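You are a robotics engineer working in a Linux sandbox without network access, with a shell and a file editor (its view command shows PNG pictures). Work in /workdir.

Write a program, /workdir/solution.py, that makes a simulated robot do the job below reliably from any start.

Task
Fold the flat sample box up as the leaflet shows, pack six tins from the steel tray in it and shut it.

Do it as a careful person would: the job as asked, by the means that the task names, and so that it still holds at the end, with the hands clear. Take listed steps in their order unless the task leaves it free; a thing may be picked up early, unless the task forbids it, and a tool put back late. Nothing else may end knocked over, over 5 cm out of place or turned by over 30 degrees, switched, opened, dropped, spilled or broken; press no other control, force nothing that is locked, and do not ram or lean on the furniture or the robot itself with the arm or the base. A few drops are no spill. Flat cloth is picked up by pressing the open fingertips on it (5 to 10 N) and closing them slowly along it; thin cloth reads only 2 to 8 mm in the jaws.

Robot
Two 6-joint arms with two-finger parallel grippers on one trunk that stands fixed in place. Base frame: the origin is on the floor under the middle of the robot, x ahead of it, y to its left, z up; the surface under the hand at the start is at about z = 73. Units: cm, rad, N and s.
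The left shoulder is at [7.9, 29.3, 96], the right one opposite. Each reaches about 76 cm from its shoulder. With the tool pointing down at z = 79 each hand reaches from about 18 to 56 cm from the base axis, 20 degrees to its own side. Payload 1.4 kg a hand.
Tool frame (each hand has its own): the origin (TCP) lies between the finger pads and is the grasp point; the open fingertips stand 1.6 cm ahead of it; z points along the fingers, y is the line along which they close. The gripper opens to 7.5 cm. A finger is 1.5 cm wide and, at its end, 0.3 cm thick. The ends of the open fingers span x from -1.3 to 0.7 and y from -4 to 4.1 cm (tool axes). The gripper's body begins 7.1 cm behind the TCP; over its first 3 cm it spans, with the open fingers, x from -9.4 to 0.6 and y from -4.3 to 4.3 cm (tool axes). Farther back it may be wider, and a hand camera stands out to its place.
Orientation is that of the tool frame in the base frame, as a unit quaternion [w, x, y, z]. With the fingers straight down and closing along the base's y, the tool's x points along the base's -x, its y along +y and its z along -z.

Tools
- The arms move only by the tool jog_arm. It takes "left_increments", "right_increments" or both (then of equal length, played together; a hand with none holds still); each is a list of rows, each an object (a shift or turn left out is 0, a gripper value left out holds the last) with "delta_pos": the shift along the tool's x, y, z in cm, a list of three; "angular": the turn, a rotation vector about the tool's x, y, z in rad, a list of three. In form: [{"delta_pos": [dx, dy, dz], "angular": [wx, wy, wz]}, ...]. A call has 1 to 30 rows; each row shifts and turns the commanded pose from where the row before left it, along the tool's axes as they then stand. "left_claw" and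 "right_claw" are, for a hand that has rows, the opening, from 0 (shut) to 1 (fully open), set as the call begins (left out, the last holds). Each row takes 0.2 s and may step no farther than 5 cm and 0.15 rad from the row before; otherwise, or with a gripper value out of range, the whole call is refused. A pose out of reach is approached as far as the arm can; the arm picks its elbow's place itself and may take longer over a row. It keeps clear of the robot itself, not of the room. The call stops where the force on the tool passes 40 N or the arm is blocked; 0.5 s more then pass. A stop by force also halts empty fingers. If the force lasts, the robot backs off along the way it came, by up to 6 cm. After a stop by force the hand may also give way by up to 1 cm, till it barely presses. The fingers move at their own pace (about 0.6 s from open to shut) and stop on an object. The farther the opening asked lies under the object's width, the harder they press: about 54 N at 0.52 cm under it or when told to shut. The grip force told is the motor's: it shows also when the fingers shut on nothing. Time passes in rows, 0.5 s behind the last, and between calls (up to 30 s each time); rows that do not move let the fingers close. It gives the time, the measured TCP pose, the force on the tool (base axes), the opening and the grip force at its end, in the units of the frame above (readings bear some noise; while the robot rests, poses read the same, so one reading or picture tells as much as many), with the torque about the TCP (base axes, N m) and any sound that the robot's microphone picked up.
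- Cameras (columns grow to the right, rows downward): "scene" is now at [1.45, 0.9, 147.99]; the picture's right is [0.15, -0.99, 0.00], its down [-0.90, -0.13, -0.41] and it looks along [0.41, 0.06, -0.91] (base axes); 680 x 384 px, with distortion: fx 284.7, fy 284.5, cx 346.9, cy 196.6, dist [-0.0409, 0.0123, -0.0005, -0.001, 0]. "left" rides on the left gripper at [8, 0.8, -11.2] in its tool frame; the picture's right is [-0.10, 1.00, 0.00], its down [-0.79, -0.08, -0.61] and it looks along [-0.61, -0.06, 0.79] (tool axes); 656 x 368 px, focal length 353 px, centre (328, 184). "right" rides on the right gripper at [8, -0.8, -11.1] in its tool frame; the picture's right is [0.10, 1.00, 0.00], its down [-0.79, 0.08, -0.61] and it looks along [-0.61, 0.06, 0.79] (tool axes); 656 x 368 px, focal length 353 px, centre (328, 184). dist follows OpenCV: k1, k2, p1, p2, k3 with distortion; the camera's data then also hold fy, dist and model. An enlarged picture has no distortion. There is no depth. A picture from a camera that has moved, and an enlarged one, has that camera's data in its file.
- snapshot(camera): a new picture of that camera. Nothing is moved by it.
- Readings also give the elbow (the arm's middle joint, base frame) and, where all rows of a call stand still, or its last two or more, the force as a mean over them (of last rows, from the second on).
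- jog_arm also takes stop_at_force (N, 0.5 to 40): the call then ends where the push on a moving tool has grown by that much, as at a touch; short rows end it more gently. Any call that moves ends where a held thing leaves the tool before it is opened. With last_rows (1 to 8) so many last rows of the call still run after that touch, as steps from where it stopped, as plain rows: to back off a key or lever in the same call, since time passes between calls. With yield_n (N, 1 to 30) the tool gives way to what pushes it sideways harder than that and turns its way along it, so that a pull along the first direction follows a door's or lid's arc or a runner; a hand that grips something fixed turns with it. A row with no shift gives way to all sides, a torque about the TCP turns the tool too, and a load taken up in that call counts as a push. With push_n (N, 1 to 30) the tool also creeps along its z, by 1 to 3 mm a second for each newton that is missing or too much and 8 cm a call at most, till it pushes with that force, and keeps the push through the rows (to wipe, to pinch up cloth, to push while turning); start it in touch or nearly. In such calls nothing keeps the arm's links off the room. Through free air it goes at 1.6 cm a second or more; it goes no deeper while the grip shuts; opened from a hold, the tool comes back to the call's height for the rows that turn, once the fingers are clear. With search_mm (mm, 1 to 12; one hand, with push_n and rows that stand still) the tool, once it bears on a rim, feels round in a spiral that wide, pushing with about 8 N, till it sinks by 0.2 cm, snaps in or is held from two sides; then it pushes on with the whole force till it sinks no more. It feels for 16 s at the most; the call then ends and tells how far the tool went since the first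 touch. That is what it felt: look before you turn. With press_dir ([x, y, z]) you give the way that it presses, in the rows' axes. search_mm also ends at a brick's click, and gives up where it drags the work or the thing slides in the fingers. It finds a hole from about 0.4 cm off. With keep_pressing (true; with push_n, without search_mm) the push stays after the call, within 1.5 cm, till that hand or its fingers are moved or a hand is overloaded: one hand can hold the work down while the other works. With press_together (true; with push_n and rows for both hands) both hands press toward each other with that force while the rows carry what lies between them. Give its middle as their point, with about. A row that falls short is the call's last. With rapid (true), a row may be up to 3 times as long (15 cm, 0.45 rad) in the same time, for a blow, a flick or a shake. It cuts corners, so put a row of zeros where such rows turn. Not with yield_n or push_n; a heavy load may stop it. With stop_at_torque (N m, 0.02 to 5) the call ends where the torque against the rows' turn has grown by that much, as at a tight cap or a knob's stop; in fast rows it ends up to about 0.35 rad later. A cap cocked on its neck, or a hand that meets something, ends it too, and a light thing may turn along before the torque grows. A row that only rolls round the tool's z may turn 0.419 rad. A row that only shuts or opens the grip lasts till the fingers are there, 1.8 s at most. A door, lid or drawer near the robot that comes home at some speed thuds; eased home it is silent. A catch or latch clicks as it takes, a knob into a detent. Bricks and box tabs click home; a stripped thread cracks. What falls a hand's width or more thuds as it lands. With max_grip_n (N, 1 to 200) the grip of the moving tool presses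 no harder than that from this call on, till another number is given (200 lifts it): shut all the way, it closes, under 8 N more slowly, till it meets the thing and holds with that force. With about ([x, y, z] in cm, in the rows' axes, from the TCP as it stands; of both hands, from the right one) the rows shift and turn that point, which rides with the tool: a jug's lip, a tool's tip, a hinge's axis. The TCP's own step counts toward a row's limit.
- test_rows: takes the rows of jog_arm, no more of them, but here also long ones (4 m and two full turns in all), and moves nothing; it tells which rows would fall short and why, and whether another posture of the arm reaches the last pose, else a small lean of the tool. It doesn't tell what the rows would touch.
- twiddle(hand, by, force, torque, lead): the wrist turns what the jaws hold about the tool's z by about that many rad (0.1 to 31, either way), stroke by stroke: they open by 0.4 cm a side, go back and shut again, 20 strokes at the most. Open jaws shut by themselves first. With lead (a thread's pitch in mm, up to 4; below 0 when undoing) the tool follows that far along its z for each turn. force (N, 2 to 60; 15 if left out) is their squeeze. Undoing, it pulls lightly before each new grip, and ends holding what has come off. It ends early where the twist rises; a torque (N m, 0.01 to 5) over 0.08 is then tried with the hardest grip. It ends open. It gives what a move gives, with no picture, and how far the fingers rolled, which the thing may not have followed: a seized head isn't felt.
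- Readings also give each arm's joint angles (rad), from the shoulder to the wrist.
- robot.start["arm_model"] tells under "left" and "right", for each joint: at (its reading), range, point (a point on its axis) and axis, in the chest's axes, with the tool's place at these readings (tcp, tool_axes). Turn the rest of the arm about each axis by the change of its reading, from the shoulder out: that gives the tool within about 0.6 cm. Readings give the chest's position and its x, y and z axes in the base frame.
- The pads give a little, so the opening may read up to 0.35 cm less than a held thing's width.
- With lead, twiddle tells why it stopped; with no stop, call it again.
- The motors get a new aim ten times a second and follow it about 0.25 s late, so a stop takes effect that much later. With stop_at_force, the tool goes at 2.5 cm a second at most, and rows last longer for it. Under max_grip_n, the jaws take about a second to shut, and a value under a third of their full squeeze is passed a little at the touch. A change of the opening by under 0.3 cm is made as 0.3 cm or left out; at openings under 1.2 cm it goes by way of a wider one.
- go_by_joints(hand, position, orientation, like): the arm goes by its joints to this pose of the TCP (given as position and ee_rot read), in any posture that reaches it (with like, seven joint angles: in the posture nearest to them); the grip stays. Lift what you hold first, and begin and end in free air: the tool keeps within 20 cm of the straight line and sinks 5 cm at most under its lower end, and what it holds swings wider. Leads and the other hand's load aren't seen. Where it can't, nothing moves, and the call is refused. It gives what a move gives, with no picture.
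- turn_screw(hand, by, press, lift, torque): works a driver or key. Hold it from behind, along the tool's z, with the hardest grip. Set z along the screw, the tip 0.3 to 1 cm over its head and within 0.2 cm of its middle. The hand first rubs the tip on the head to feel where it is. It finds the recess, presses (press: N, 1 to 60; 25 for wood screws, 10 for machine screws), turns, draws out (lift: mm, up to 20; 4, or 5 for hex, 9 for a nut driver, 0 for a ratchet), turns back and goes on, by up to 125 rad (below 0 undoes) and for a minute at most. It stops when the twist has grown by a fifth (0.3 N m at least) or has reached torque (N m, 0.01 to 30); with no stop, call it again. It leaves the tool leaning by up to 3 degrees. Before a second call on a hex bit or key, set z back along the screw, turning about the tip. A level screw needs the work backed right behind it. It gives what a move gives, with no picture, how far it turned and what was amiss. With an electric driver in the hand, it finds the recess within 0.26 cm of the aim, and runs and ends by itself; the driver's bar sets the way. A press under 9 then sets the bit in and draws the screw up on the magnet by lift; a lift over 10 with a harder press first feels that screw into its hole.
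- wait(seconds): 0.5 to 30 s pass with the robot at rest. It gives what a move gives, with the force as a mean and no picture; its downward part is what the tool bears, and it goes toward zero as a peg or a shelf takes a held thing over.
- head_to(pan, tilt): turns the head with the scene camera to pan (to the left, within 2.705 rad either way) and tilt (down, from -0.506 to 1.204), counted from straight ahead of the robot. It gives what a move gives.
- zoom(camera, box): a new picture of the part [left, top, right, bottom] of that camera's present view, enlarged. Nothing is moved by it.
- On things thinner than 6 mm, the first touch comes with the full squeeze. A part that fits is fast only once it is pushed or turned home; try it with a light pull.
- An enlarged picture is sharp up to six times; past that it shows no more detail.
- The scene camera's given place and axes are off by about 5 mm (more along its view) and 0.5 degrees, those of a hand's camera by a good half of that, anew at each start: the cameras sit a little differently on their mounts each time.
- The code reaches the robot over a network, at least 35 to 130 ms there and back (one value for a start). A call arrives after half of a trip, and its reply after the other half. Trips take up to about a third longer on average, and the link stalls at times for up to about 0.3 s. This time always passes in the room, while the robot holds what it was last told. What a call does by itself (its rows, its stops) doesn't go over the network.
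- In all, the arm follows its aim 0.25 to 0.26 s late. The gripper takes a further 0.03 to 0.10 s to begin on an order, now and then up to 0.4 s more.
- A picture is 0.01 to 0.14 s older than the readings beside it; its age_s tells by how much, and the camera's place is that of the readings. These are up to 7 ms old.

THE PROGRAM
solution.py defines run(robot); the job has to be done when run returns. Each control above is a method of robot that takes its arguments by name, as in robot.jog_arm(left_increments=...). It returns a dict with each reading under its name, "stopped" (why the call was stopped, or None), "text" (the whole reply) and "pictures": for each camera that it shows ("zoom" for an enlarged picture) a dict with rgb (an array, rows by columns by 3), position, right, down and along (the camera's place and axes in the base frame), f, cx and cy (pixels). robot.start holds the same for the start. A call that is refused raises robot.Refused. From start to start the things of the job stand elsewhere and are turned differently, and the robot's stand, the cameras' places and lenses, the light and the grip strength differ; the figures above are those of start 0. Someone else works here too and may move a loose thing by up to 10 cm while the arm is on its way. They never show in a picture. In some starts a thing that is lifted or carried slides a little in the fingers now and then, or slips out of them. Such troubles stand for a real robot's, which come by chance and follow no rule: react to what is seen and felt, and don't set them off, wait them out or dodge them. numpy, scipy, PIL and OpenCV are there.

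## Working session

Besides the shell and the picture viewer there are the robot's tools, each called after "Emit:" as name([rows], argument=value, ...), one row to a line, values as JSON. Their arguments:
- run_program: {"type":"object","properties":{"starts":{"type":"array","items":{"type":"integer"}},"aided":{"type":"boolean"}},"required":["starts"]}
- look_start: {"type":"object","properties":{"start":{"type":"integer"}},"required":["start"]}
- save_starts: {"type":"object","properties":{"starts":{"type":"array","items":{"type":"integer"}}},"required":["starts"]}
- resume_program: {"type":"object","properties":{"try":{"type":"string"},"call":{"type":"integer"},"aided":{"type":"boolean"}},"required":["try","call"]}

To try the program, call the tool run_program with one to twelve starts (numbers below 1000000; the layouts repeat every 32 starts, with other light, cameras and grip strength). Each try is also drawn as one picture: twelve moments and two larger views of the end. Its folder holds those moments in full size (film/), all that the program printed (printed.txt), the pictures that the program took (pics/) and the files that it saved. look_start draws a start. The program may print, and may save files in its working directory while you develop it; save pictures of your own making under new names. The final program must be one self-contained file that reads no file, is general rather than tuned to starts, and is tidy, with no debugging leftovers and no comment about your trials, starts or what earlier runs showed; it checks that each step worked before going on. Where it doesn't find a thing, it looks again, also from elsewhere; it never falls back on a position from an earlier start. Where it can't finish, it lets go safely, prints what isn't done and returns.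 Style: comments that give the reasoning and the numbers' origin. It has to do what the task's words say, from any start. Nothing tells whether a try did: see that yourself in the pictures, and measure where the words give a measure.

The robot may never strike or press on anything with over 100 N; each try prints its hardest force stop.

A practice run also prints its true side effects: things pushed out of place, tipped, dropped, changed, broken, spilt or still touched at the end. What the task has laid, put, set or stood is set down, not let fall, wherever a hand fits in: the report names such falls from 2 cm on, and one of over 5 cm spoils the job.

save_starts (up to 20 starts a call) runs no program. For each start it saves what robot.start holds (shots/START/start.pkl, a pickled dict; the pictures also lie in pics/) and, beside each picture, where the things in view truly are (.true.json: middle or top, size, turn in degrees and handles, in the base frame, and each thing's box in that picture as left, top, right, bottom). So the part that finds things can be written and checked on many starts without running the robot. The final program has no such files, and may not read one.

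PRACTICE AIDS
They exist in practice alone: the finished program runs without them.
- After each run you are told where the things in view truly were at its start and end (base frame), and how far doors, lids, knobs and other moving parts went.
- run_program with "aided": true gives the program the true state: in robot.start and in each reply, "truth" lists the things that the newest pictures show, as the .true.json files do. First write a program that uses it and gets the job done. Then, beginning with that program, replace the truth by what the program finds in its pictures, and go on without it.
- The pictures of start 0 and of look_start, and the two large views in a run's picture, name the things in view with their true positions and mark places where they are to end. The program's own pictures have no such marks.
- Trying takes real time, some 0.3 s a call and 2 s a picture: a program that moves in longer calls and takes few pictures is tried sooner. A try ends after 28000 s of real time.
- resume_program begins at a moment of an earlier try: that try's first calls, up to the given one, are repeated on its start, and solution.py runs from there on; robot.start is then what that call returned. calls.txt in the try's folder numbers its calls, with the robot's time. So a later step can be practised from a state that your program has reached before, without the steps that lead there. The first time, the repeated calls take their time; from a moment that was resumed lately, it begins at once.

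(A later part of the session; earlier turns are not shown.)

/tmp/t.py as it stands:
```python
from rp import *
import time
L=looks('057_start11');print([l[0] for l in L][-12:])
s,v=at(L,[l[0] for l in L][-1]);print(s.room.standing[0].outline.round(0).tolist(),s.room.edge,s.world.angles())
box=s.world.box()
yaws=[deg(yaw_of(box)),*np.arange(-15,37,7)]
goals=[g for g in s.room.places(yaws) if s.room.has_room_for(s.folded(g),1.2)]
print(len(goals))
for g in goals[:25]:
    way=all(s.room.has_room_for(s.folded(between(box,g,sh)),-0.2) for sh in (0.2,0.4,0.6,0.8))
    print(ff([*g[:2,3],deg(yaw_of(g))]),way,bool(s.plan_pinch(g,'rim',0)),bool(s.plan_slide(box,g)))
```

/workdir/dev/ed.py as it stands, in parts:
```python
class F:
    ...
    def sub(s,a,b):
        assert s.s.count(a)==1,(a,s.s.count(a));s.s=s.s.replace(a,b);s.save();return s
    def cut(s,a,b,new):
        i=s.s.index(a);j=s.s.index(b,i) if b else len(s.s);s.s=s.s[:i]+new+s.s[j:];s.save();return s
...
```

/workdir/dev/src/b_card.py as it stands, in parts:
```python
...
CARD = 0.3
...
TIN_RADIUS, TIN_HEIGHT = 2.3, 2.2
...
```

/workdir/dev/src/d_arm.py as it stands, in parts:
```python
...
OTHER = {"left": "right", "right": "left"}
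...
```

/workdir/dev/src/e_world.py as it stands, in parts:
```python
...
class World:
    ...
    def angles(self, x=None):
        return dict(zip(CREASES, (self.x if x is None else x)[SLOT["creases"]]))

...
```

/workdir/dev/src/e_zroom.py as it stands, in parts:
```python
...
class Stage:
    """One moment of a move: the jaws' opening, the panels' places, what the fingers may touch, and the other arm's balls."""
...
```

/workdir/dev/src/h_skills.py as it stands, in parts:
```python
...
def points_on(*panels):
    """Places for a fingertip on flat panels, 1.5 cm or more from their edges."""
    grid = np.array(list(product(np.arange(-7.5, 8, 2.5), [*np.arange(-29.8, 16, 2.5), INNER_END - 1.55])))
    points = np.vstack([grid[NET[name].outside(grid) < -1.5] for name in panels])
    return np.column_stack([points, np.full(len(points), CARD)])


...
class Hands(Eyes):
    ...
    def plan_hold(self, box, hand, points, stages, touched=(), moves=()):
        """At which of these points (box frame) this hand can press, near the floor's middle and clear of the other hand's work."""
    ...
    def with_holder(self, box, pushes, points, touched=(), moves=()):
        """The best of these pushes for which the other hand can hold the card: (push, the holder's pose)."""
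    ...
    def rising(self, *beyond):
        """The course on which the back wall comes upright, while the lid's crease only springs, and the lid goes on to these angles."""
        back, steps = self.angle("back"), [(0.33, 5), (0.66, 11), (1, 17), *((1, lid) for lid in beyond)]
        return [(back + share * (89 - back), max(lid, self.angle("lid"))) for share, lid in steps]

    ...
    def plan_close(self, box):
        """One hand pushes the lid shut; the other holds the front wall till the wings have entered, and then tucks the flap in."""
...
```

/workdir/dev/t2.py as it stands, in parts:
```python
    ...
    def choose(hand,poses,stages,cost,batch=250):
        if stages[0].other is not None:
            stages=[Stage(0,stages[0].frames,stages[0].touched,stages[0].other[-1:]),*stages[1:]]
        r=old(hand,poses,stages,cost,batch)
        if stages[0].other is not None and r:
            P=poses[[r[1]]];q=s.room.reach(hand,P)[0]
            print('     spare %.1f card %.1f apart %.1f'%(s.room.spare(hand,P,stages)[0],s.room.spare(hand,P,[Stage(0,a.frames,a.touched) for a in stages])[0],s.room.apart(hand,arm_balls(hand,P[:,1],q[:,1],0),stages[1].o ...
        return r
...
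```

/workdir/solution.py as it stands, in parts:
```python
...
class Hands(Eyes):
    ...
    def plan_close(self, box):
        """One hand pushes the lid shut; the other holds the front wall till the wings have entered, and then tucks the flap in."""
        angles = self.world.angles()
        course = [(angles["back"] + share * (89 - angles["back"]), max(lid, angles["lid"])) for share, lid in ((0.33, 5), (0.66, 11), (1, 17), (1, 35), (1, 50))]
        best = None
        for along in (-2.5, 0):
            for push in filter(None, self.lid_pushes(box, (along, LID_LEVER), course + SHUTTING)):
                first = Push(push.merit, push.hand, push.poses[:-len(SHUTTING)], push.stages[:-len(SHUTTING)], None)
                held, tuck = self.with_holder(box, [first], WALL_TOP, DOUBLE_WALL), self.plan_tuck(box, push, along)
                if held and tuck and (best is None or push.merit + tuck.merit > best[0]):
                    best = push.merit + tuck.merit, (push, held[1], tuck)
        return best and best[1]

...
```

```bash
cd /workdir; sed -n 228,500p dev/src/h_skills.py
```

```text
    def plan_hold(self, box, hand, points, stages, touched=(), moves=()):
        """At which of these points (box frame) this hand can press, near the floor's middle and clear of the other hand's work."""
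        away = np.linalg.norm(points[:, :2] * [2, 1], axis=1)
        points = apply(box, points)
        points, away = (a[points[:, 0] > self.room.edge + 2.5] for a in (points, away))
        turns = leanings((0, 15, 30, 42), 12, 8)  # leaning farther, the lower fingertip digs in and takes the card along
        tips = finger_edges(0)
        heights = turns[:, 2] @ tips.T
        bearing = heights < heights.min(1, keepdims=True) + 0.02
        lowest = bearing @ tips / bearing.sum(1, keepdims=True)
        turns, lowest = turns[lowest[:, 2] > 1.5], lowest[lowest[:, 2] > 1.5]
        down = frames_of(turns, points[:, None] - np.einsum("cij,cj->ci", turns, lowest)).reshape(-1, 4, 4)
        cost = np.arccos(-down[:, 2, 2].clip(-1, 1)) + 0.04 * np.repeat(away, len(turns))
        poses = np.repeat(down[:, None], len(stages) + 1, 1)
        poses[:, 0, 2, 3] += 3
        poses[:, len(stages) + 1 - len(moves):, :3, 3] += np.reshape(moves, (-1, 3)) @ box[:3, :3].T
        lying = [name for name in NET if all(stage.frames[name][2, 2] > 0.999 for stage in stages)]
        found = self.choose(hand, poses, [Stage(0, stage.frames, ("table", "tin", *lying, *touched), stage.other) for stage in stages[:1] + stages], cost)
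        return found and (found[0], inverse(box) @ down[found[1]])

    def hold(self, hand, place, force, drop=0.0):
        """Press on the card with shut fingers at a pose in the box frame, or so far below it, unless they do so already."""
        if hand in self.held and np.less(gap_between(self.held[hand], self.world.box() @ place), (1.2, 0.1)).all():
            return
        self.unhold(OTHER[hand])
        self.approach(hand, shifted(place, 3 * Z), 0)
        pose = self.world.box() @ place
        pose = shifted(pose, 0.5 * pose[:3, 2] * [1, 1, 0] - drop * Z)  # a leaning fingertip creeps back as it takes the load
        for _ in range(2):
            self.move(hand, shifted(pose, 0.5 * Z), speed=7)
            self.held[hand] = self.bear_down(hand, pose, apply(pose, TIP * Z), force)
            stray = apply(self.world.tool(hand), TIP * Z) - apply(pose, TIP * Z)
            if stray[2] > -2:
                return
            # It has slipped off a wall's top, and tries again a little farther to the other side.
            del self.held[hand]
            self.move(hand, [self.world.tool(hand), shifted(pose, stray * [1, 1, 0] + 2 * Z), shifted(pose, 2 * Z)], speed=8)
            pose = shifted(pose, -0.5 * unit(stray * [1, 1, 0]))
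        raise Trouble("the fingertips slip off the card")

    def following(self, box, name, point, shapes, turns, openings, sides=(1, -1), touched=(), care=0.03):
        """Fingertips come down beside a panel and follow its outer face through some shapes.

        Turns holds, for each candidate, the tool's orientation in each shape. Gives
        the candidates' poses, the stages, the pushes' directions, and a cost for
        meeting the panel with the finger's side rather than its tip.
        """
        frames = [self.folded(box, **shape) for shape in shapes]
        turns = np.broadcast_to(turns, (len(turns), len(shapes), 3, 3))
        poses, up = (np.stack(column, 1) for column in
                        zip(*(touching(turns[:, k], at[name], name, point, -1, openings[k], sides) for k, at in enumerate(frames))))
        normals = [at[name][:3, 2] for at in frames]
        poses = np.concatenate([poses[:, :1], poses], 1)
        poses[:, :2, :3, 3] -= 1.2 * unit(normals[0] * [1, 1, 0])
        lowest = (poses[:, 1, 2, :3] @ finger_edges(openings[0]).T).min(1) + poses[:, 1, 2, 3] - TABLE_Z
        poses[:, :2, 2, 3] += np.maximum(0.35 - lowest, 0)[:, None] + [2, 0]
        poses[:, 0, :3, 3] -= 3.5 * poses[:, 0, :3, 2]
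        cost = (care * up).sum(1) + np.maximum(0.35 - lowest, 0)
        stages = [Stage(opening, at, (name, *touched)) for opening, at in zip(openings, frames)]
        stages[0].touched += ("table",)
        return poses, [Stage(openings[0], frames[0]), *stages], [normals[0], *normals], cost

    def best_push(self, box, hand, poses, stages, normals, cost):
        found = self.choose(hand, poses, stages, cost)
        return found and Push(found[0], hand, inverse(box) @ poses[found[1]], stages, np.array(normals) @ box[:3, :3])

    def sweep(self, box, push):
        return np.array([arm_balls(push.hand, pose, arm_angles(push.hand, pose)[0], stage.opening)
                         for pose, stage in zip(box @ push.poses, push.stages)])

    def with_holder(self, box, pushes, points, touched=(), moves=()):
        """The best of these pushes for which the other hand can hold the card: (push, the holder's pose)."""
        best, pushes = None, sorted(filter(None, pushes), key=lambda push: -push.merit)
        for push in (push for hand in HANDS for push in [push for push in pushes if push.hand == hand][:2]):
            sweep = self.sweep(box, push)
            still = len(sweep) - len(moves)
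            stages = [Stage(0, push.stages[0].frames, other=sweep[:still]), *push.stages[still - 1:0:-2]]
            stages += [Stage(0, push.stages[k].frames, other=sweep[k - 1:k + 1]) for k in range(still, len(sweep))]
            found = self.plan_hold(box, OTHER[push.hand], points, stages, touched, moves)
            if found and (best is None or found[0] + push.merit > best[0]):
                best = found[0] + push.merit, (push, found[1])

    def gripping(self, box, name, way, points, shapes, opening, touched=()):
        """A hand comes from a direction (of the flat net), takes a panel by its faces and leads it through shapes.

        Points gives the grip's place for each of the hand's two ways round. The
        first shape is the present one, the last but one is passed on the way
        back, and in the last the jaws let go. Gives the best plan for each hand.
        """
        options = [(flip, skew) for flip in (1, -1) for skew in (0, 12, -12, 24, -24)]
        grips = np.array([frame(axes(-way, flip * np.cross(Z, way)) @ rot(Y * rad(skew)), [*points[flip], CARD / 2])
                          for flip, skew in options])
        frames = [self.folded(box, **shape) for shape in shapes[:1] + shapes + shapes[-1:]]
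        poses = np.stack([at[name] @ grips for at in frames], 1)
        poses[:, :2, :3, :3] = poses[:, 2:3, :3, :3]
        depth = ((NET[name].outline - points[1]) @ way[:2]).max()
        for k in (0, -1):
            poses[:, k, :3, 3] += (depth + 3.2) * frames[k][name][:3, :3] @ way
        stages = [Stage(width, at, (name, NET[name].parent, *touched))
                  for width, at in zip([opening] * 2 + [CARD] * (len(shapes) - 2) + [2.0] * 2, frames)]
        cost = np.array([abs(skew) / 30 + opening / 7 for _, skew in options])
        return [self.best_push(box, hand, poses, stages, [Z] * len(stages), cost) for hand in HANDS]

    def turn(self, plan, grip=30):
        hand = plan.hand
        self.approach(hand, plan.poses[0], plan.stages[0].opening)
        poses = self.world.box() @ plan.poses
        self.move(hand, poses[:2], speed=7)
        self.steer({hand: poses[1]})  # the arm stops up to 0.5 cm short, and the grip must be deep enough to clamp a crease
        self.move(hand, [between(poses[1], poses[2], share) for share in (0.25, 0.5, 0.75, 1, 1)], opening=0, grip=grip)
        if self.world.opening[hand] < 0.1:
            self.set_jaws(hand, plan.stages[0].opening)  # the pads give by as much as the card is thick, so they may hold it after all
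            raise Trouble("the jaws have missed the card")
        self.move(hand, poses[3:-3], speed=8)
        self.steer({hand: poses[-4]})
        self.move(hand, poses[-3:-1], speed=10)
        self.set_jaws(hand, plan.stages[-1].opening, rows=2)
        self.move(hand, poses[-1], speed=10)

    def plan_ear(self, box, name, top):
        """One hand takes an ear from above and turns it about its crease, while the other holds the card.

        A folded side is soft: a mere push on an ear leans it in by 14 degrees, and the
        ear's corner then jams on the card below. The grip keeps the side as it stands.
        To spare the wrist's roll, the open jaws may come down turned ahead of the ear.
        """
        angles, side = self.world.angles(), NET[name].parent
        signs, after = np.sign(NET[name].outline[0]), rest_after(top) - 8
        # With the fingers' slanted edges toward the crease, the grip lies farther out on the ear.
        points = {flip: signs * (13.5, EAR_V + 3.6 + 0.9 * flip * signs.prod()) for flip in (1, -1)}
        for stand in sorted({np.clip(angles[side], 79, 84), 84, 86}):  # a far side that leans less is nearer to the arm
            plans = []
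            for lead in (0, 18, 36):
                shapes = [{}] + [{side: stand, name: angle} for angle in np.linspace(angles[name] + lead, top, 7)]
                shapes += [{side: 86, name: (top + after) / 2}, {side: 86, name: after}]
                plans += self.gripping(box, name, signs[0] * X, points, shapes, 2.6 + lead / 18)
            plan = self.with_holder(box, plans, points_on("inner", "front", "lid", "back", "floor"))
            if plan:
                return plan
        return None

    def plan_flatten(self, box, name):
        """Shut fingers push a back ear round till it lies on its side, which the locked front wall now holds.

        The rising back wall meets an ear's lower edge, and below 85 degrees it
        does so within the friction's cone. No grip turns an ear far enough for that.
        """
        signs, rest = np.sign(NET[name].outline[0]), self.world.angles()[name]
        shapes = [{}] + [{name: angle} for angle in (*np.linspace(rest + 15, 176, 5), 135, 95, 75)]
        shares = np.interp([rest] + [shape[name] for shape in shapes[1:]], (rest, 176), (0, 1))
        options = [(first, last, lean, flip, skew) for first, last in ((90, 180), (105, 165), (120, 150), (90, 135), (135, 180))
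                   for lean in (20, 8) for flip in (1, -1) for skew in (0, 15, -15, 30, -30)]
        turns = np.array([[jaw_turn(box[:3, :3] @ rot(Z * rad(first + share * (last - first)) * signs.prod()) @ (-signs[0] * X), lean, flip, skew)
                           for share in shares] for first, last, lean, flip, skew in options])
        poses, stages, normals, cost = self.following(box, name, signs * (13, 10.9), shapes, turns, [0] * len(shapes), touched=(NET[name].parent,))
        cost += np.array([abs(skew) / 70 + (90 - last + first) / 150 for first, last, _, _, skew in options])
        pushes = [self.best_push(box, hand, poses, stages, normals[:-3], cost) for hand in HANDS]
        return self.with_holder(box, pushes, WALL_TOP, DOUBLE_WALL)

    def plan_bend(self, box, top):
        """One hand takes the inner wall and bends it over, while the table bears the foot of the leaning front wall."""
        front, rest = self.angle("front"), self.angle("rim", "inner")
        low, after = min(front, 27), rest_after(top - YIELD)
        course = list(zip(np.linspace(front, low, 6), np.linspace(rest, top, 6))) + [(low + 10, (top + after) / 2), (44, after)]
        points = {flip: (-2 * flip, RIM_V - 0.2 + TIP) for flip in (1, -1)}
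        plans = self.gripping(box, "inner", Y, points, [{}] + [front_shape(*step, gripped=True) for step in course], 3.0, DOUBLE_WALL)
        return max(filter(None, plans), key=lambda plan: plan.merit, default=None)

    def plan_scoop(self, box):
        """Shut fingers go under the inner wall's lifted edge and push the front wall upright by it.

        The front crease has the longest lever, so it yields while the others only spring by 30 degrees.
        """
        front, rest = self.angle("front"), self.angle("rim", "inner")
        rising = [(angle, rest + 27) for angle in np.linspace(front + 8, 88, 5)]
        shapes = [{}] + [front_shape(*step) for step in rising + [(66, rest + 12), (40, rest - 4)]]
        options = [(first, last, flip, skew) for first in (-35, -45) for last in (-25, -35, -45) for flip in (1, -1) for skew in (0, 12, -12, 22, -22)]
        turns = np.array([[jaw_turn(box[:3, 1], first + share * (last - first), flip, skew) for share in (0, 0, 0.25, 0.5, 0.75, 1, 1, 1)]
                          for first, last, flip, skew in options])
        poses, stages, normals, cost = self.following(box, "inner", (0, 16.7), shapes, turns, [0] * len(shapes), touched=("rim", "front"))
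        cost += np.array([abs(skew) / 70 for *_, skew in options])
        # The edge is little over a centimetre up, so the tips go in along the table before they rise.
        poses, stages = np.insert(poses, 2, frame(p=-1.5 * box[:3, 1]) @ poses[:, 1], 1), [*stages[:2], *stages[1:]]
        return self.with_holder(box, [self.best_push(box, hand, poses, stages, normals[:1] + normals[:-2], cost) for hand in HANDS], points_on("floor"))

    def plan_roll(self, box):
        """Open jaws go astride the front wall: the outer fingertip stands it up, then the inner one takes the inner wall down.

        The ears stand a little proud. They would stick to an inner wall that met them
        while the front wall still rose, and be dragged inward till they block the fold.
        """
        rest = self.angle("rim", "inner")
        shapes = [{}] + [front_shape(front, max(bend, rest + 3)) for front, bend in ROLL]
        for shape in shapes[-4:]:  # by then the wall's top has pressed the ears down
            shape.update(SQUARE)
        shares = np.interp([rest] + [shape["rim"] + shape["inner"] for shape in shapes[1:]], (70, 80, 120, 158), (1, 0.78, 0.47, 0))
        skews, done = (0, 12, -12, 22, -22, 29, -29), self.folded(box, **front_shape(90, 180), **SQUARE)
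        pushes = []
        for first, last, flip in product((-45, -37), (0, -7), (1, -1)):
            leans = last + shares * (first - last)
            openings = [self.span(shape, lean) for shape, lean in zip(shapes[2:], leans[2:])]
            openings = [openings[0] + 0.6] * 2 + openings
            turns = np.array([[jaw_turn(box[:3, 1], lean, flip, skew) for lean in leans] for skew in skews])
            poses, stages, normals, _ = self.following(box, "inner", (0, 16.7), shapes, turns, openings, (-flip,), DOUBLE_WALL)
            upright = turns[:, -1]
            shut = frames_of(upright, apply(box, SQUEEZED) - TIP * upright[..., 2])
            drawn = frames_of(upright, shut[:, :3, 3] - 5.5 * upright[..., 2])
            poses = np.concatenate([poses, shut[:, None], drawn[:, None]], 1)
            stages += [Stage(1, done, DOUBLE_WALL), Stage(OPEN, done, DOUBLE_WALL)]
            cost = (first + 45) / 30 + abs(last) / 25 + np.abs(skews) / 70
            pushes += [self.best_push(box, hand, poses, stages, normals, cost) for hand in HANDS]
        return self.with_holder(box, pushes, points_on("floor"))

    def span(self, shape, lean):
        """The opening at which the outer fingertip touches the front wall, while the inner one bears on the inner wall."""
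        frames = self.folded(np.eye(4), **shape)
        across, normal = jaw_turn(Y, lean, 1, 0)[:, 1], frames["front"][:3, 2]
        return (apply(frames["front"], WALL_V * Y) - apply(frames["inner"], [0, 16.7, -0.15])) @ normal / (across @ normal)

    def plan_squeeze(self, box):
        """Jaws come down astride the double wall, upright, and can rock till they point outward."""
        options = [(along, flip, skew) for along in (0, 2, -2) for flip in (1, -1) for skew in (0, 12, -12, 22, -22)]
        turns = np.array([[jaw_turn(box[:3, 1], lean, flip, skew) for lean in (0, 0, 14, 0)] for _, flip, skew in options])
        points = apply(box, [SQUEEZED + along * X for along, _, _ in options])
        poses = frames_of(turns, points[:, None] - (TIP + np.array([[5.5], [0], [0], [5.5]])) * turns[..., 2])
        stages = [Stage(opening, self.folded(box), DOUBLE_WALL) for opening in (4, 4, 2, OPEN)]
        cost = np.array([abs(along) / 10 + abs(skew) / 50 for along, _, skew in options])
        plans = [self.best_push(box, hand, poses, stages, [Z], cost) for hand in HANDS]
        return max(filter(None, plans), key=lambda plan: plan.merit, default=None)

    def plan_lift(self, box):
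        """One hand takes the lid by its flap and raises the back wall by it.

        The flap is sprung to stay about upright, since the arm can't follow it as it leans.
        """
        course = [(0, 0, 77), (10, 9, 58), (25, 11, 48), (45, 11, 42), (65, 11, 33), (80, 11, 27), (91, 11, 22), (66, 5, 36), (40, -1, 48)]
        now = [self.angle(name) for name in ("back", "lid", "flap")]
        if now[2] < STRAIGHT:  # it is first creased again, by laying the lid back
            course = [*np.linspace(now, (0, 0, 100), 5)[1:], *course]
        else:
            course = [step for step in course if step[0] > min(now[0], 30) - 8]
        shapes = [{}] + [dict(zip(("back", "lid", "flap"), step)) for step in course]
        plans = self.gripping(box, "flap", -Y, dict.fromkeys((1, -1), (0, -30.3)), shapes, 3.4)
        for plan in filter(None, plans):  # the chain of panels is kept taut, or it would buckle at the lid's crease
            plan.poses[3:-2, :3, 3] += 0.6 * unit((plan.poses[3:-2, :3, 3] - NET["back"].pivot) * [0, 1, 1])
        # The other hand presses on the floor, or on a tin that stands there: held by its front wall, the box would tip.
        return self.with_holder(box, plans, np.array(self.room.packed) + TIN_HEIGHT / 2 * Z if self.room.packed else points_on("floor"))

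    def lid_pushes(self, box, place, course):
        """Shut fingers push the lid, at a place along and from its crease, through a course of the back wall's and the lid's angles."""
        shapes = [{}] + [{"back": back, "lid": lid} for back, lid in course]
        shares = np.interp([0] + [back + lid for back, lid in course], (100, 170), (0, 1))
        options = [(first, flip, skew) for first in (45, 52, 37) for flip in (1, -1) for skew in (0, 15, -15, 30, -30)]
        turns = np.array([[jaw_turn(box[:3, 1], first + share * (30 - first), flip, skew) for share in shares] for first, flip, skew in options])
        poses, stages, normals, cost = self.following(box, "lid", (place[0], -RIM_V - place[1]), shapes, turns, [0] * len(shapes), touched=("flap",), care=0.01)
        cost += np.array([abs(skew) / 70 + abs(45 - first) / 30 for first, _, skew in options])
        return [self.best_push(box, hand, poses, stages, normals, cost) for hand in HANDS]

    def rising(self, *beyond):
        """The course on which the back wall comes upright, while the lid's crease only springs, and the lid goes on to these angles."""
        back, steps = self.angle("back"), [(0.33, 5), (0.66, 11), (1, 17), *((1, lid) for lid in beyond)]
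        return [(back + share * (89 - back), max(lid, self.angle("lid"))) for share, lid in steps]

    def plan_stand(self, box):
        """One hand pushes the leaning back wall up against its ears, while the other holds the front wall."""
        pushes = [push for along in (-2.5, 0) for push in self.lid_pushes(box, (along, LID_LEVER), self.rising(26))]
        return self.with_holder(box, pushes, WALL_TOP, DOUBLE_WALL)

    def plan_close(self, box):
        """One hand pushes the lid shut; the other holds the front wall till the wings have entered, and then tucks the flap in."""
        course, best = self.rising(35, 50), None
```

```bash
cd /workdir; cat dev/src/i_tins.py; grep -n "def count_tins" -A48 dev/src/g_eyes.py
```

```text
# ---------------------------------------------------------------- the tins
TIN_OPEN, TIN_LOOSE = 6.6, 5.1  # the opening to take a tin, and to let it go among others
OVER_TINS, OVER_TRAY, OVER_WALLS = 3.6, 5.0, 6.4  # how high a tin is carried, and from where it is looked at


def common_grip(picks, places):
    """The best hand and tilt that are good both to take a tin and to set it down: (merit, (hand, tilt))."""
    return max(((picks[key][0] + places[key][0], key) for key in picks if key in places), default=(-9, None))


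def upright(grips):
    """The grips that are tilted least; steeper ones set a tin down a centimetre off its spot."""
    most = max(15, min(abs(tilt) for _, tilt in grips))
    return {key: grip for key, grip in grips.items() if abs(key[1]) <= most}


class Packer(Hands):
    def tin_grips(self, box, middle, opening, rise):
        """For each hand and tilt about the jaws' line, the best way round to hold a tin here: {(hand, tilt): (merit, pose)}."""
        sprung = {name: self.angle(name) - 12 for name in ("near back ear", "far back ear")}  # they give that much and come back
        stages, grips = [Stage(opening, self.folded(box, **sprung), ("table", "floor"))] * 3, {}
        for tilt in (0, 15, -15, 28, -28, 40, -40):
            turns = np.array([jaw_turn(rot(Z * yaw) @ X, 0, 1, tilt) for yaw in rad(np.arange(0, 360, 10))])
            down = frames_of(turns, middle + (0.3 + abs(tilt) / 200) * Z - turns @ TIN_GRIP)
            poses = np.stack([frame(p=height * Z) @ down for height in (rise, rise / 2, 0)], 1)
            for hand in HANDS:
                # A stretched arm is less true. A negative tilt lowers the camera, which then sees the lid at a slant.
                bend = self.room.reach(hand, poses)[0][..., 2].min(1) - FOREARM_BEND
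                cost = np.where(bend > 0.55, 1.5 * np.maximum(0.8 - bend, 0), np.inf) + max(tilt / 100, -tilt / 60)
                found = self.choose(hand, poses, stages, cost)
                if found:
                    grips[hand, tilt] = found[0], down[found[1]]
        return grips

    def in_box(self, tin):
        return NET["floor"].outside(apply(inverse(self.world.box()), tin)) < 0

    def plan_spots(self, box):
        """The free spots, each with the grips that are good there whichever others are filled; None if one is out of reach."""
        room, places = self.room, []
        packed, loose = room.packed, room.loose
        spots = np.delete(SPOTS, linear_sum_assignment(cdist(np.reshape(packed, (-1, 3)), SPOTS))[1], 0)
        room.loose = [tin for tin in loose if not self.in_box(tin)]
        for k, spot in enumerate(spots):
            room.packed = [*packed, *np.delete(spots, k, 0)]
            places.append(self.tin_grips(box, apply(box, spot), TIN_LOOSE, OVER_WALLS) if all(places) else {})
        room.packed, room.loose = packed, loose
        return all(places) and list(zip(spots, places))

    def tins_near(self, view, middle, reach, rises=(0,)):
        """The tins that a hand's view shows at about this place, nearest first.

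        The arm's errors may put their lids higher by these rises (mostly under 0.4 cm); at the right one they look their true size.
        """
        def search(rise):
            return find_tins(view, self.world.camera(view), middle[2] + rise + TIN_HEIGHT / 2, middle[:2] - reach - 3, [2 * reach + 6] * 2, 0.1)

        weights = [np.exp(max([0] + [score for _, score in search(rise)]) / 0.04 - (rise / 0.4) ** 2 / 2) for rise in rises]
        found = search(np.average(rises, weights=weights))
        return sorted((at for at, score in found if score > CLEAR_LID), key=lambda at: np.linalg.norm(at - middle))

    def opening_for(self, tin):
        return TIN_LOOSE + 0.4 if self.in_box(tin) else TIN_OPEN

    def pick_grips(self, box, tin):
        """The grips to take a tin with. For one that stands badly in the box, the fingers may have to brush the card."""
        for self.room.leniency in (0, 0.5, 1):
            grips = self.tin_grips(box, tin, self.opening_for(tin), OVER_TRAY)
            if grips:
                break
        self.room.leniency = 0
        return grips

    def take_tin(self, tin, hand, pick):
        """Gives the tin's middle in the tool frame."""
        self.park(OTHER[hand])
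        self.travel(hand, shifted(pick, OVER_TRAY * Z), self.opening_for(tin))
        seen = self.tins_near(self.snap(hand), tin, 8, (-0.4, 0, 0.4, 0.8, 1.2))
        # The arm's errors shift all tins alike. One that someone has moved may now stand too close to another.
        shifts = [at - other for at in seen[1:] for other in self.room.loose if other is not tin and np.linalg.norm(at - other) < 2.5]
        allowed = (0.9 if shifts else 2.2) + 0.4 * self.setbacks
        if not seen or np.linalg.norm(seen[0] - tin - np.median(shifts or [0], 0)) > min(allowed, 3):
            raise Trouble("a tin is not where it was")
        pick = shifted(pick, seen[0] - tin)
        self.move(hand, shifted(pick, OVER_TINS * Z), speed=8)
        self.steer({hand: pick})
        if self.force(hand)[2] > 12:
            raise Trouble("a finger came down on something")
        self.set_jaws(hand, 0, 45, rows=5)
        inside = apply(inverse(self.world.tool(hand)), seen[0]) * [1, 0, 1]
        self.room.loose = [other for other in self.room.loose if other is not tin]
        self.carrying[hand] = pick
        lifted = shifted(self.world.tool(hand), OVER_TINS * Z)
        self.move(hand, lifted, speed=8)
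        self.steer({hand: lifted})  # a stretched arm rests a centimetre low, where the tin would sweep the others along
        self.feel_tin(hand)
        return inside

    def feel_tin(self, hand):
        if not -0.7 < self.world.opening[hand] - 2 * TIN_RADIUS < 0.4:
            del self.carrying[hand]
            raise Trouble("the tin is not in the jaws")

    def carry(self, hand, goal):
        """Take a tin to a pose above the box, level, and no higher than it must go."""
        frames, start = self.world.frames(), self.here(hand)
        poses = np.array([between(start, goal, share) for share in np.linspace(0, 1, 17)])
        tins = poses[:, :3, 3] + poses[:, :3, :3] @ TIN_GRIP
        near_box = NET["floor"].outside(apply(inverse(frames["floor"]), tins)) < 6.5
        poses[:, 2, 3] = np.where(np.maximum.accumulate(near_box), goal[2, 3], start[2, 3])
        stages = [Stage(2 * TIN_RADIUS, frames, other=self.balls(OTHER[hand]))] * len(poses)
        if self.room.spare(hand, poses[None], stages)[0] > 0:
            self.move(hand, poses, speed=16)
        else:
            inward = unit((arm_base(hand) - start[:3, 3]) * [1, 1, 0])
            ends = [shifted(start, (OVER_WALLS - OVER_TINS) * Z + share * inward) for share in (0, 1.5, 3)]
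            self.move(hand, max(ends, key=lambda end: min(self.room.reach(hand, end)[1], 0.1)))
            self.travel(hand, goal)
        self.feel_tin(hand)

    def note_packed(self, view):
        """Correct the places of the packed tins that this view shows."""
        box = self.world.box()
        for at in apply(inverse(box), np.reshape(self.tins_near(view, apply(box, SPOTS.mean(0)), 9), (-1, 3))):
            for k, middle in enumerate(self.room.packed):
                if np.linalg.norm(at - middle) < 1.5:
                    self.room.packed[k] = at

    def set_tin(self, hand, inside, spot, place):
        self.carry(hand, shifted(self.world.box() @ place, OVER_WALLS * Z))
        self.note_packed(self.check(hand))
        for other in self.room.packed:  # give way to a neighbour that stands off its spot
            spot = spot + unit(spot - other) * np.clip(2 * TIN_RADIUS + 0.7 - np.linalg.norm(spot - other), 0, 0.4)
        down = self.world.box() @ shifted(place, spot - apply(place, inside))
        self.move(hand, [shifted(down, OVER_WALLS * Z), shifted(down, OVER_TINS * Z)], speed=8)
        self.steer({hand: shifted(down, 0.8 * Z)})
        if self.force(hand)[2] > 12:
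            raise Trouble("the tin came down on something")
        self.steer({hand: shifted(down, -0.2 * Z)}, speed=5)
        self.feel_tin(hand)
        self.room.packed.append(apply(inverse(self.world.box()) @ self.world.tool(hand), inside) * [1, 1, 0] + spot * Z)
        self.set_jaws(hand, TIN_LOOSE, rows=2)
        del self.carrying[hand]
        self.move(hand, shifted(down, OVER_WALLS * Z), speed=12)

    def put_down(self, hand):
        """Set a tin down outside the box: where it was taken, unless another place has been chosen."""
        pose, here = self.carrying[hand], self.here(hand)
        above = shifted(pose, OVER_TRAY * Z)
        high = max(above[2, 3], here[2, 3], TABLE_Z + OVER_WALLS + 2 if self.in_box(here[:3, 3]) else 0)
        self.move(hand, [shifted(here, (high - here[2, 3]) * Z), shifted(above, (high - above[2, 3]) * Z), shifted(pose, 0.8 * Z)])
        self.steer({hand: shifted(pose, -0.2 * Z)}, speed=5)
        self.set_jaws(hand, TIN_LOOSE + 0.5)
        del self.carrying[hand]
        self.move(hand, above)

    def pass_on(self, tin, picks, places):
        """One hand sets a tin down for the other, if that can then pack it upright. Gives its middle and the grips there."""
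        room, outline = self.room, place_cuts(self.world.frames(), slice(None))[0]
        grid = np.array([[x, y, TABLE_Z + TIN_HEIGHT / 2] for x in room.edge + np.arange(6, 27, 3) for y in range(-15, 16, 3)])
        free = [at for at in grid if min(cdist([at], outline).min(), *(slab.distance(at) for slab in room.obstacles())) > 6 and not self.in_box(at)]
        free += [at for at in ([] if room.tray is None else apply(room.tray, TRAY_SLOTS)) if cdist([at], room.loose).min() > 6]
        for middle in sorted(free, key=lambda at: np.hypot(at[0] - 38, at[1]))[:16]:  # both arms work easily about there
            grips = self.tin_grips(self.world.box(), middle, TIN_OPEN, OVER_TRAY)
            key = common_grip(picks, grips)[1]
            if key and common_grip(grips, upright(places))[1]:
                hand = key[0]
                self.take_tin(tin, hand, picks[key][1])
                self.carry(hand, shifted(grips[key][1], OVER_TRAY * Z))
                self.carrying[hand] = grips[key][1]
                self.put_down(hand)
                self.room.loose.append(middle)
                return middle, grips
        return tin, picks

    def pack(self):
        """Carry the loose tins to the free spots, first any that stands badly in the box, and count them again."""
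        self.survey()
        spots = self.arrange(self.plan_spots)
        box, packed = self.world.box(), len(self.room.packed)
        tins = [(tin, self.pick_grips(box, tin)) for tin in self.room.loose]
        tins = sorted((entry for entry in tins if entry[1]), key=lambda entry: not self.in_box(entry[0]))
        if not tins:
            raise Trouble("no loose tin is within reach")
        merits = [[common_grip(picks, upright(places))[0] for _, places in spots] for _, picks in tins]
        for n, k in zip(*linear_sum_assignment(merits, maximize=True)):
            (tin, picks), (spot, places) = tins[n], spots[k]
            if not common_grip(picks, upright(places))[1]:
                tin, picks = self.pass_on(tin, picks, places)
            key = common_grip(picks, upright(places))[1] or common_grip(picks, places)[1]
            if key:
                self.set_tin(key[0], self.take_tin(tin, key[0], picks[key][1]), spot, inverse(box) @ places[key][1])
                self.setbacks = 0
        if len(self.room.packed) == packed:  # no hand reaches both a tin and a spot, so the box has to come nearer
            self.shift_box(lambda box: any(common_grip(picks, places)[1] for _, places in self.plan_spots(box) or () for _, picks in tins), 100)
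        self.survey()
132:    def count_tins(self, wide, close):
133-        """Note which tins are packed, which are loose, and where the tray stands. Gives their number."""
134-        box, room = self.world.box(), self.room
135-        if self.world.angles()["back"] > 20:  # the raised lid hides them, and they are all in by then
136-            return TIN_COUNT
137-
138-        def outside(at):
139-            return NET["floor"].outside(apply(inverse(box), at))
140-
141-        def free(at):  # the leaflet's white may look like a label
142-            return outside(at) > 0 and all(slab.outside(at) > 3 for slab in room.standing)
143-
144-        def search(view, height, points, margin, pitch):
145-            corner = np.min(points, 0)[:2] - margin
146-            return find_tins(view, self.world.camera(view), TABLE_Z + height + TIN_HEIGHT, corner, np.max(points, 0)[:2] + margin - corner, pitch)
147-
148-        def tidy(at):
149-            """A tin must leave room for the wings and the flap and, till the last is in, for its neighbours."""
150-            spot = SPOTS[cdist([at], SPOTS).argmin()] if tins else np.clip(at, SPOTS.min(0), SPOTS.max(0))
151-            return np.all(np.abs(spot - at)[:2] < [1.15, 1.3])
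152-
153-        found = [(at, score) for at, score in search(close, CARD, apply(box, SPOTS), 6, 0.12) if outside(at) < -1.8]
154-        # The wide view misses tins in shadow, so the tray and the places where tins stood are enlarged in any case.
155-        rough = [*([] if room.tray is None else apply(room.tray, TRAY_SLOTS)), *room.loose]
156-        margin = 6 if rough and self.head == HEAD_POSES[0] else 16  # the tins on the tray stand up to 15 cm apart
157-        rough = list(filter(free, rough + [at for at, _ in search(wide, TRAY_FLOOR, [[room.edge, -60], [75, 50]], 0, 0.2)]))
158-        while rough:
159-            near = np.linalg.norm(np.subtract(rough, rough[0]), axis=1) < 20
160-            group, rough = np.array(rough)[near], list(np.array(rough)[~near])
161-            view = self.zoom(wide, np.vstack([group + margin * way for way in (X, -X, Y, -Y)]))
162-            found += [(at, score) for at, score in search(view, TRAY_FLOOR, group, margin + 3, 0.12)
163-                      if free(at) and all(np.linalg.norm(at - other) > 3 for other, _ in found)]
164-        found = [at for at, score in sorted(found, key=lambda entry: -entry[1])[:TIN_COUNT] if score > CLEAR_LID]
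165-        tins, inside = [at for at in found if outside(at) > 0], [apply(inverse(box), at) for at in found if outside(at) < 0]
166-        tray, count = find_tray(tins, room.tray)
167-        if count > max(1, len(tins) - 2):
168-            room.put_tray(tray)
169-        on_tray = [bool(room.tray_parts) and room.tray_parts[0].outside(at) < 0 for at in tins]
170-        tins = [at if on else at - TRAY_FLOOR * Z for at, on in zip(tins, on_tray)]
171-        # A tin that was felt in the jaws till it stood in the box is there, even if shadow hides it.
172-        unseen = [old for old in room.packed if all(np.linalg.norm(old - at) > 3 for at in inside)]
173-        room.packed = list(filter(tidy, inside)) + unseen[:TIN_COUNT - len(found)]
174-        room.loose = tins + [apply(box, at) for at in inside if not tidy(at)]
175-        return len(room.packed) + len(room.loose)
176-
177-    def calibrate(self, hand):
178-        """Learn an arm's and its camera's errors from three views of the box, as unlike as the arm allows."""
179-        turns, seen = leanings((0, 18, 36), 8, 12), []
180-        targets = apply(self.world.box(), [[0, 0, 0], [-6, 6, 0], [-6, -6, 0]])
```

```bash
cd /workdir; grep -n "with_holder\|moves" dev/src/*.py dev/lab2.py; cat dev/ed.py; cat dev/t.py | head -60; grep -n "def survey" -A45 dev/src/g_eyes.py; grep -n "def __init__" -A14 dev/src/g_eyes.py
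```

```text
dev/src/e_world.py:14:# offset plus a small play that changes as it moves; a mount is a camera's error.
dev/src/e_world.py:37:    """How a pose moves (shift at the origin, turn) per unit of each of these state values."""
dev/src/f_rig.py:144:            # Once both tips bear, a degree moves the load from one to the other, so the steps halve.
dev/src/h_skills.py:229:    def plan_hold(self, box, hand, points, stages, touched=(), moves=()):
dev/src/h_skills.py:244:        poses[:, len(stages) + 1 - len(moves):, :3, 3] += np.reshape(moves, (-1, 3)) @ box[:3, :3].T
dev/src/h_skills.py:299:    def with_holder(self, box, pushes, points, touched=(), moves=()):
dev/src/h_skills.py:304:            still = len(sweep) - len(moves)
dev/src/h_skills.py:307:            found = self.plan_hold(box, OTHER[push.hand], points, stages, touched, moves)
dev/src/h_skills.py:366:            plan = self.with_holder(box, plans, points_on("inner", "front", "lid", "back", "floor"))
dev/src/h_skills.py:387:        return self.with_holder(box, pushes, WALL_TOP, DOUBLE_WALL)
dev/src/h_skills.py:413:        return self.with_holder(box, [self.best_push(box, hand, poses, stages, normals[:1] + normals[:-2], cost) for hand in HANDS], points_on("floor"))
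dev/src/h_skills.py:441:        return self.with_holder(box, pushes, points_on("floor"))
dev/src/h_skills.py:476:        return self.with_holder(box, plans, np.array(self.room.packed) + TIN_HEIGHT / 2 * Z if self.room.packed else points_on("floor"))
dev/src/h_skills.py:496:        return self.with_holder(box, pushes, WALL_TOP, DOUBLE_WALL)
dev/src/h_skills.py:504:                held, tuck = self.with_holder(box, [first], WALL_TOP, DOUBLE_WALL), self.plan_tuck(box, push, along)
dev/src/h_skills.py:651:        found = {hand: self.plan_hold(box, hand, points, stages, moves=np.outer(shares, way)) for hand in HANDS if len(points)}
class F:
    def __init__(s,name): s.p='/workdir/dev/src/'+name+'.py';s.s=open(s.p).read()
    def sub(s,a,b):
        assert s.s.count(a)==1,(a,s.s.count(a));s.s=s.s.replace(a,b);s.save();return s
    def cut(s,a,b,new):
        i=s.s.index(a);j=s.s.index(b,i) if b else len(s.s);s.s=s.s[:i]+new+s.s[j:];s.save();return s
    def save(s): open(s.p,'w').write(s.s)
exec(open('/workdir/dev/ed.py').read())
h=F('h_skills')
h.sub('''(65, 11, 33), (TOPP, 11, 25), (62, 5, 37), (37, -1, 48)]''','''(65, 11, 33), (80, 11, 27), (91, 11, 22), (66, 5, 36), (40, -1, 48)]''')
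87:    def survey(self):
88-        """With both hands out of the way, find the box and all else anew by the head's camera."""
89-        for hand in HANDS:
90-            self.park(hand)
91-        found = False
92-        for pan, tilt in HEAD_POSES:
93-            if self.head != (pan, tilt):
94-                self.call("head_to", pan=pan, tilt=tilt)
95-                self.head = pan, tilt
96-                self.world.doubt("scene_mount", [0.1] * 6)
97-            wide = self.snap("scene")
98-            close = self.place_box(wide)
99-            if close:
100-                found = True
101-                self.room.standing = find_standing(wide, self.world.camera(wide), self.world.frames()) or self.room.standing
102-                # The edge is sought before the box comes near it, but with all that is known of the camera by now.
103-                first, box = self.first_sight = self.first_sight or (wide, self.world.box())
104-                self.room.put_edge(find_table_edge(first, self.world.camera(first), box))
105-                if self.count_tins(wide, close) >= TIN_COUNT:
106-                    return
107-        if not found:
108-            raise Trouble("the box is not to be seen")
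109-
110-    def place_box(self, wide):
111-        """Find the box by its outline, then its pose and shape by its edges in an enlarged view. Gives that view, or None."""
112-        before = self.world
113-        placed = [find_box(wide, before.camera(wide), {**before.angles(), **shape}, before.box(), np.arange(-64, 65, 4))
114-                  for shape in self.shapes]
115-        worlds = [before.supposing(shape, pose, 0.8) for shape, (pose, _) in zip(self.shapes, placed)]
116-        areas = np.array([area for _, area in placed])
117-        self.world = worlds[areas.argmax()]
118-        likely = [world for world, area in zip(worlds, areas) if area >= areas.max() - 0.12 * abs(areas.max())]
119-        close = self.zoom(wide, np.vstack([place_cuts(world.frames(), slice(None))[0] for world in likely]))
120-        fit = self.weigh(close, worlds)[0]
121-        for name in sorted(self.worked):  # a crease whose panels aren't where they should be may stand at any angle
122-            if fit.doubts(name):
123-                others = [fit.world.supposing({name: angle}, fit.world.box()).fit(close) for angle in range(-10, 141, 15)]
124-                best = max(others, key=lambda other: other.score)
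125-                fit = best if best.score > fit.score + CLEARLY else fit
126-        self.world = fit.world if fit.good else before
127-        if not fit.good:
128-            return None
129-        self.shapes = [{}]
130-        return close
131-
132-    def count_tins(self, wide, close):
15:    def __init__(self, robot):
16-        super().__init__(robot)
17-        self.shapes = [{}]  # what the creases may have become since the last look, the likeliest first
18-        self.calibrated, self.worked = set(), set()  # hands and creases
19-        self.head = None
20-        self.first_sight = None  # the head's first view, and the box's pose in it
21-        self.world.put_box(frame(rot(Z * rad(BEST_PLACE[2])), [*BEST_PLACE[:2], TABLE_Z]), 20)  # that is: anywhere
22-
23-    def snap(self, camera):
24-        return self.masked(camera, self.call("snapshot", camera=camera)["pictures"][camera])
25-
26-    def zoom(self, wide, points):
27-        """An enlarged part of the head's view that shows these points."""
28-        pixels = wide.project(points, self.world.camera(wide))
29-        low, high = np.clip([pixels.min(0) - 12, pixels.max(0) + 12], 0, wide.size)
```

```bash
cd /workdir; cat > dev/t.py <<'E'
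exec(open('/workdir/dev/ed.py').read())
h=F('h_skills')
h.sub('''    def plan_hold(self, box, hand, points, stages, touched=(), moves=()):
        """At which of these points (box frame) this hand can press, near the floor's middle and clear of the other hand's work."""
''','''    def plan_hold(self, box, hand, points, stages, touched=(), moves=(), above=None):
        """At which of these points (box frame) this hand can press, near the floor's middle and clear of the other hand's work.

        It comes and goes 3 cm higher: in the first stage, unless another is given for that.
        """
''')
h.sub('''        found = self.choose(hand, poses, [Stage(0, stage.frames, ("table", "tin", *lying, *touched), stage.other) for stage in stages[:1] + stages], cost)
''','''        stages = [Stage(0, stage.frames, ("table", "tin", *lying, *touched), stage.other) for stage in [above or stages[0], *stages]]
        found = self.choose(hand, poses, stages, cost)
''')
h.cut('''    def with_holder(''','''            if found and (best is None or found[0] + push.merit''','''    def with_holder(self, box, pushes, points, touched=(), tight=False):
        """The best of these pushes for which the other hand can hold the card: (push, the holder's pose).

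        Where room is tight, the holder need only be free to rise once the push has ended.
        """
        best, pushes = None, sorted(filter(None, pushes), key=lambda push: -push.merit)
        for push in (push for hand in HANDS for push in [push for push in pushes if push.hand == hand][:2]):
            sweep, frames = self.sweep(box, push), push.stages[0].frames
            stages, above = [Stage(0, frames, other=sweep), *push.stages[:0:-2]], Stage(0, frames, other=sweep[-1:] if tight else sweep)
            found = self.plan_hold(box, OTHER[push.hand], points, stages, touched, above=above)
''')
h.sub('''        return self.with_holder(box, plans, np.array(self.room.packed) + TIN_HEIGHT / 2 * Z if self.room.packed else points_on("floor"))
''','''        floor = np.array(list(product(np.arange(-6, 7, 1.5), np.arange(-4, 3, 0.7), [CARD])))
        return self.with_holder(box, plans, np.array(self.room.packed) + TIN_HEIGHT / 2 * Z if self.room.packed else floor, tight=True)
''')
h.cut('''    def rising(self''','''    def plan_close(''','')
h.sub('''        course, best = self.rising(35, 50), None
''','''        angles = self.world.angles()
        course = [(angles["back"] + share * (89 - angles["back"]), max(lid, angles["lid"])) for share, lid in ((0.33, 5), (0.66, 11), (1, 17), (1, 35), (1, 50))]
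        best = None
''')
E
python3 dev/t.py; cat dev/off.py; grep -n "def masked" -A25 dev/src/g_eyes.py; grep -n "def hidden\|def visible\|def seen\|def blocked" dev/src/*.py; cat dev/t2.py | head -50
```

```text
# offline: load a job state. usage: exec(open('/workdir/dev/off.py').read()); s=load('058_start11',321)
import sys,pickle,types,os,glob
os.chdir('/tmp')
src=''.join(open(f).read() for f in sorted(glob.glob('/workdir/dev/src/*.py')))+open('/workdir/dev/lab2.py').read()
exec(src,globals())
Job.setbacks=0;Job.whim=np.zeros(6)
def load(run,call):
    d,what,edge=pickle.loads(pickle.load(open('/workdir/runs/%s/snap.pkl'%run,'rb'))[call])
    s=Job.__new__(Job);s.top_bent=False;s.__dict__.update(d);return s
def worst(s,hand,pose,stage):
    q=arm_angles(hand,pose)[0];b=arm_balls(hand,pose,q,stage.opening);out=[]
    for name,p in NET.items():
        g=np.where(ON_FINGER&(name in stage.touched),9,p.distance(apply(inverse(stage.frames[name]),b)))-RADII-KEEP;out.append((round(g.min(),2),name,int(g.argmin())))
    for name,sl in [('thing',k) for k in s.room.obstacles()]+[('table',s.room.table),('plate',ROBOT_BODY[0])]:
        g=sl.distance(b)-RADII-KEEP
        if name=='plate': g=np.where(ON_HAND,g,99)
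        if name=='table' and 'table' in stage.touched: g=np.where(ON_FINGER,9,g)
        out.append((round(g.min(),2),name,int(g.argmin())))
    return [(float(a),n,(np.round(HAND_BALLS[k,[0,2,5]],1).tolist() if k<len(HAND_BALLS) else 'link')) for a,n,k in sorted(out)[:2]]
def why(s,n=3,holder=False):
    old=s.choose
    def choose(hand,poses,stages,cost,batch=250):
        r=old(hand,poses,stages,cost,batch)
        if holder or stages[0].other is None:
            q,room=s.room.reach(hand,poses);ok=np.flatnonzero(room.min(1)>0.05);print(hand,'reachable',len(ok),'of',len(poses),'result',r)
            if not len(ok): k=room.min(1).argmax();print('   best room',room[k].round(2),'q',q[k,room[k].argmin()].round(2))
            for i in ok[np.argsort(cost[ok])[:n]]:
                sp=np.array([s.room.spare(hand,poses[[i]][:,[j]],[st])[0] for j,st in enumerate(stages)]);j=sp.argmin()
                print('  ',i,round(cost[i],2),np.round(poses[i,1,:3,2],2),np.round(poses[i,1,:3,0],2),np.round(sp,1),j,worst(s,hand,poses[i,j],stages[j]))
        return r
    s.choose=choose
def at(run,call):
    L=pickle.load(open('/workdir/runs/%s/looks.pkl'%run,'rb'))
    l=[l for l in L if l[0]==call][0];s=Job.__new__(Job);s.__dict__.update(pickle.loads(l[3]));return s
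def look_at(run,call):
    "state before the look at this call, and its view"
    d='/workdir/runs/%s/'%run;L=pickle.load(open(d+'looks.pkl','rb'))
    pics=sorted(glob.glob(d+'pics/*.png'),key=lambda f:int(os.path.basename(f).split('_')[0]));pics=[p for p in pics if int(os.path.basename(p).split('_')[0])>0]
    k=[i for i,l in enumerate(L) if l[0]==call][0];n,cam,pic,st,T=L[k]
    s=Job.__new__(Job);s.__dict__.update(pickle.loads(st));img=cv2.imread(pics[k])
    return s,s.masked(cam,dict(pic,rgb=img[...,::-1].copy())),img,T
def draw(s,view,img,world=None,col=(0,0,255)):
    w=world or s.world;idx,px,_=visible_cuts(view,w.camera(view),w.frames())
    for p in px: cv2.circle(img,tuple(map(int,p)),2,col,-1)
    return img
def fs(f): return '%s%d/%d w%d/%d s%d '%('' if f.good else 'BAD ',len(f.found),len(f.expected),f.wrong,f.card,f.score)+' '.join('%s=%.0f'%(sh(k),v) for k,v in f.world.angles().items() if k in ('back','lid','flap'))
def sil(s,view,img,world=None):
    w=world or s.world;pose,frames=w.camera(view),w.frames()
    px=np.mgrid[4:view.size[0]:8,4:view.size[1]:8].reshape(2,-1).T;px=px[view.shows(px)]
    card=np.isfinite(first_panel_hit(frames,pose[:3,3],view.onto_plane(px,pose,TABLE_Z)));g=view.green(px[None])[0]
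    img=np.clip(255*(img/255.)**0.6,0,255).astype(np.uint8)
    for p,c,k in zip(px,card,g):
        if c!=k: cv2.circle(img,tuple(map(int,p)),2,(0,0,255) if c else (255,0,0),-1)
    return img
32:    def masked(self, camera, picture):
33-        """A view in which the robot's plate and the tins in the box and in the hand hide the card."""
34-        view = self.world.view(camera, picture)
35-        view.bare = view.hidden.copy()
36-        if camera == "scene":
37-            view.hide(box_corners((5, PLATE_FRONT), (-45, 45), (PLATE_TOP,)), self.world.camera(view), grow=2)
38-        tins = [apply(self.world.box(), middle) for middle in self.room.packed]
39-        for middle in tins + [apply(self.world.tool(hand), TIN_GRIP) for hand in self.carrying]:
40-            view.hide(Drum(middle).corners(), self.world.camera(view), grow=4)
41-        return view
42-
43-    def expect(self, shape, *others):
44-        """The creases are about to be bent. They may end in this shape, short of it, beyond it or in one of the others."""
45-        now = self.world.angles()
46-        self.worked.update(shape)
47-        count = 1 + int(max(abs(angle - now[name]) for name, angle in shape.items()) / 15)
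48-        self.shapes = [{name: now[name] + share * (angle - now[name]) for name, angle in shape.items()}
49-                       for share in (*np.linspace(1, 0, count + 1), 1 + 1 / count)] + list(others)
50-
51-    def weigh(self, view, worlds):
52-        """The world that explains a view best, and whether it does so clearly. In a tie the first wins."""
53-        fits = [world.fit(view) for world in worlds]
54-        fits[0].score += CLEARLY / 2
55-        best = max(fits, key=lambda fit: fit.score)
56-        return best, not any(fit.differs(best) and fit.score > best.score - CLEARLY for fit in fits)
57-
dev/src/c_view.py:91:def visible_cuts(view, pose, frames):
exec(open('/workdir/dev/off.py').read())
import time
for run in sys.argv[1:]:
    S=pickle.load(open('/workdir/runs/%s/snap.pkl'%run,'rb'))
    k=[k for k in S if pickle.loads(S[k])[1].startswith('packing')][0]
    s=load(run,k);box=s.world.box();t=time.time();print(run,ff(s.world.x[SLOT['box']][[0,1,5]],0))
    old=s.choose
    def choose(hand,poses,stages,cost,batch=250):
        if stages[0].other is not None:
            stages=[Stage(0,stages[0].frames,stages[0].touched,stages[0].other[-1:]),*stages[1:]]
        r=old(hand,poses,stages,cost,batch)
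        if stages[0].other is not None and r:
            P=poses[[r[1]]];q=s.room.reach(hand,P)[0]
            print('     spare %.1f card %.1f apart %.1f'%(s.room.spare(hand,P,stages)[0],s.room.spare(hand,P,[Stage(0,a.frames,a.touched) for a in stages])[0],s.room.apart(hand,arm_balls(hand,P[:,1],q[:,1],0),stages[1].other,BULKY)[0]),'tip',ff(apply(inverse(box)@P[0,1],TIP*Z)),end='')
        return r
    s.choose=choose
    p=s.plan_lift(box);print('  LIFT',say(p) if p else None)
    po=points_on
    points_on=lambda *a:np.array([[u,v,CARD] for u in np.arange(-6,7,1.5) for v in np.arange(-4,3,0.7)])
    p=s.plan_lift(box);print('  FINE',say(p) if p else None)
    points_on=po
```

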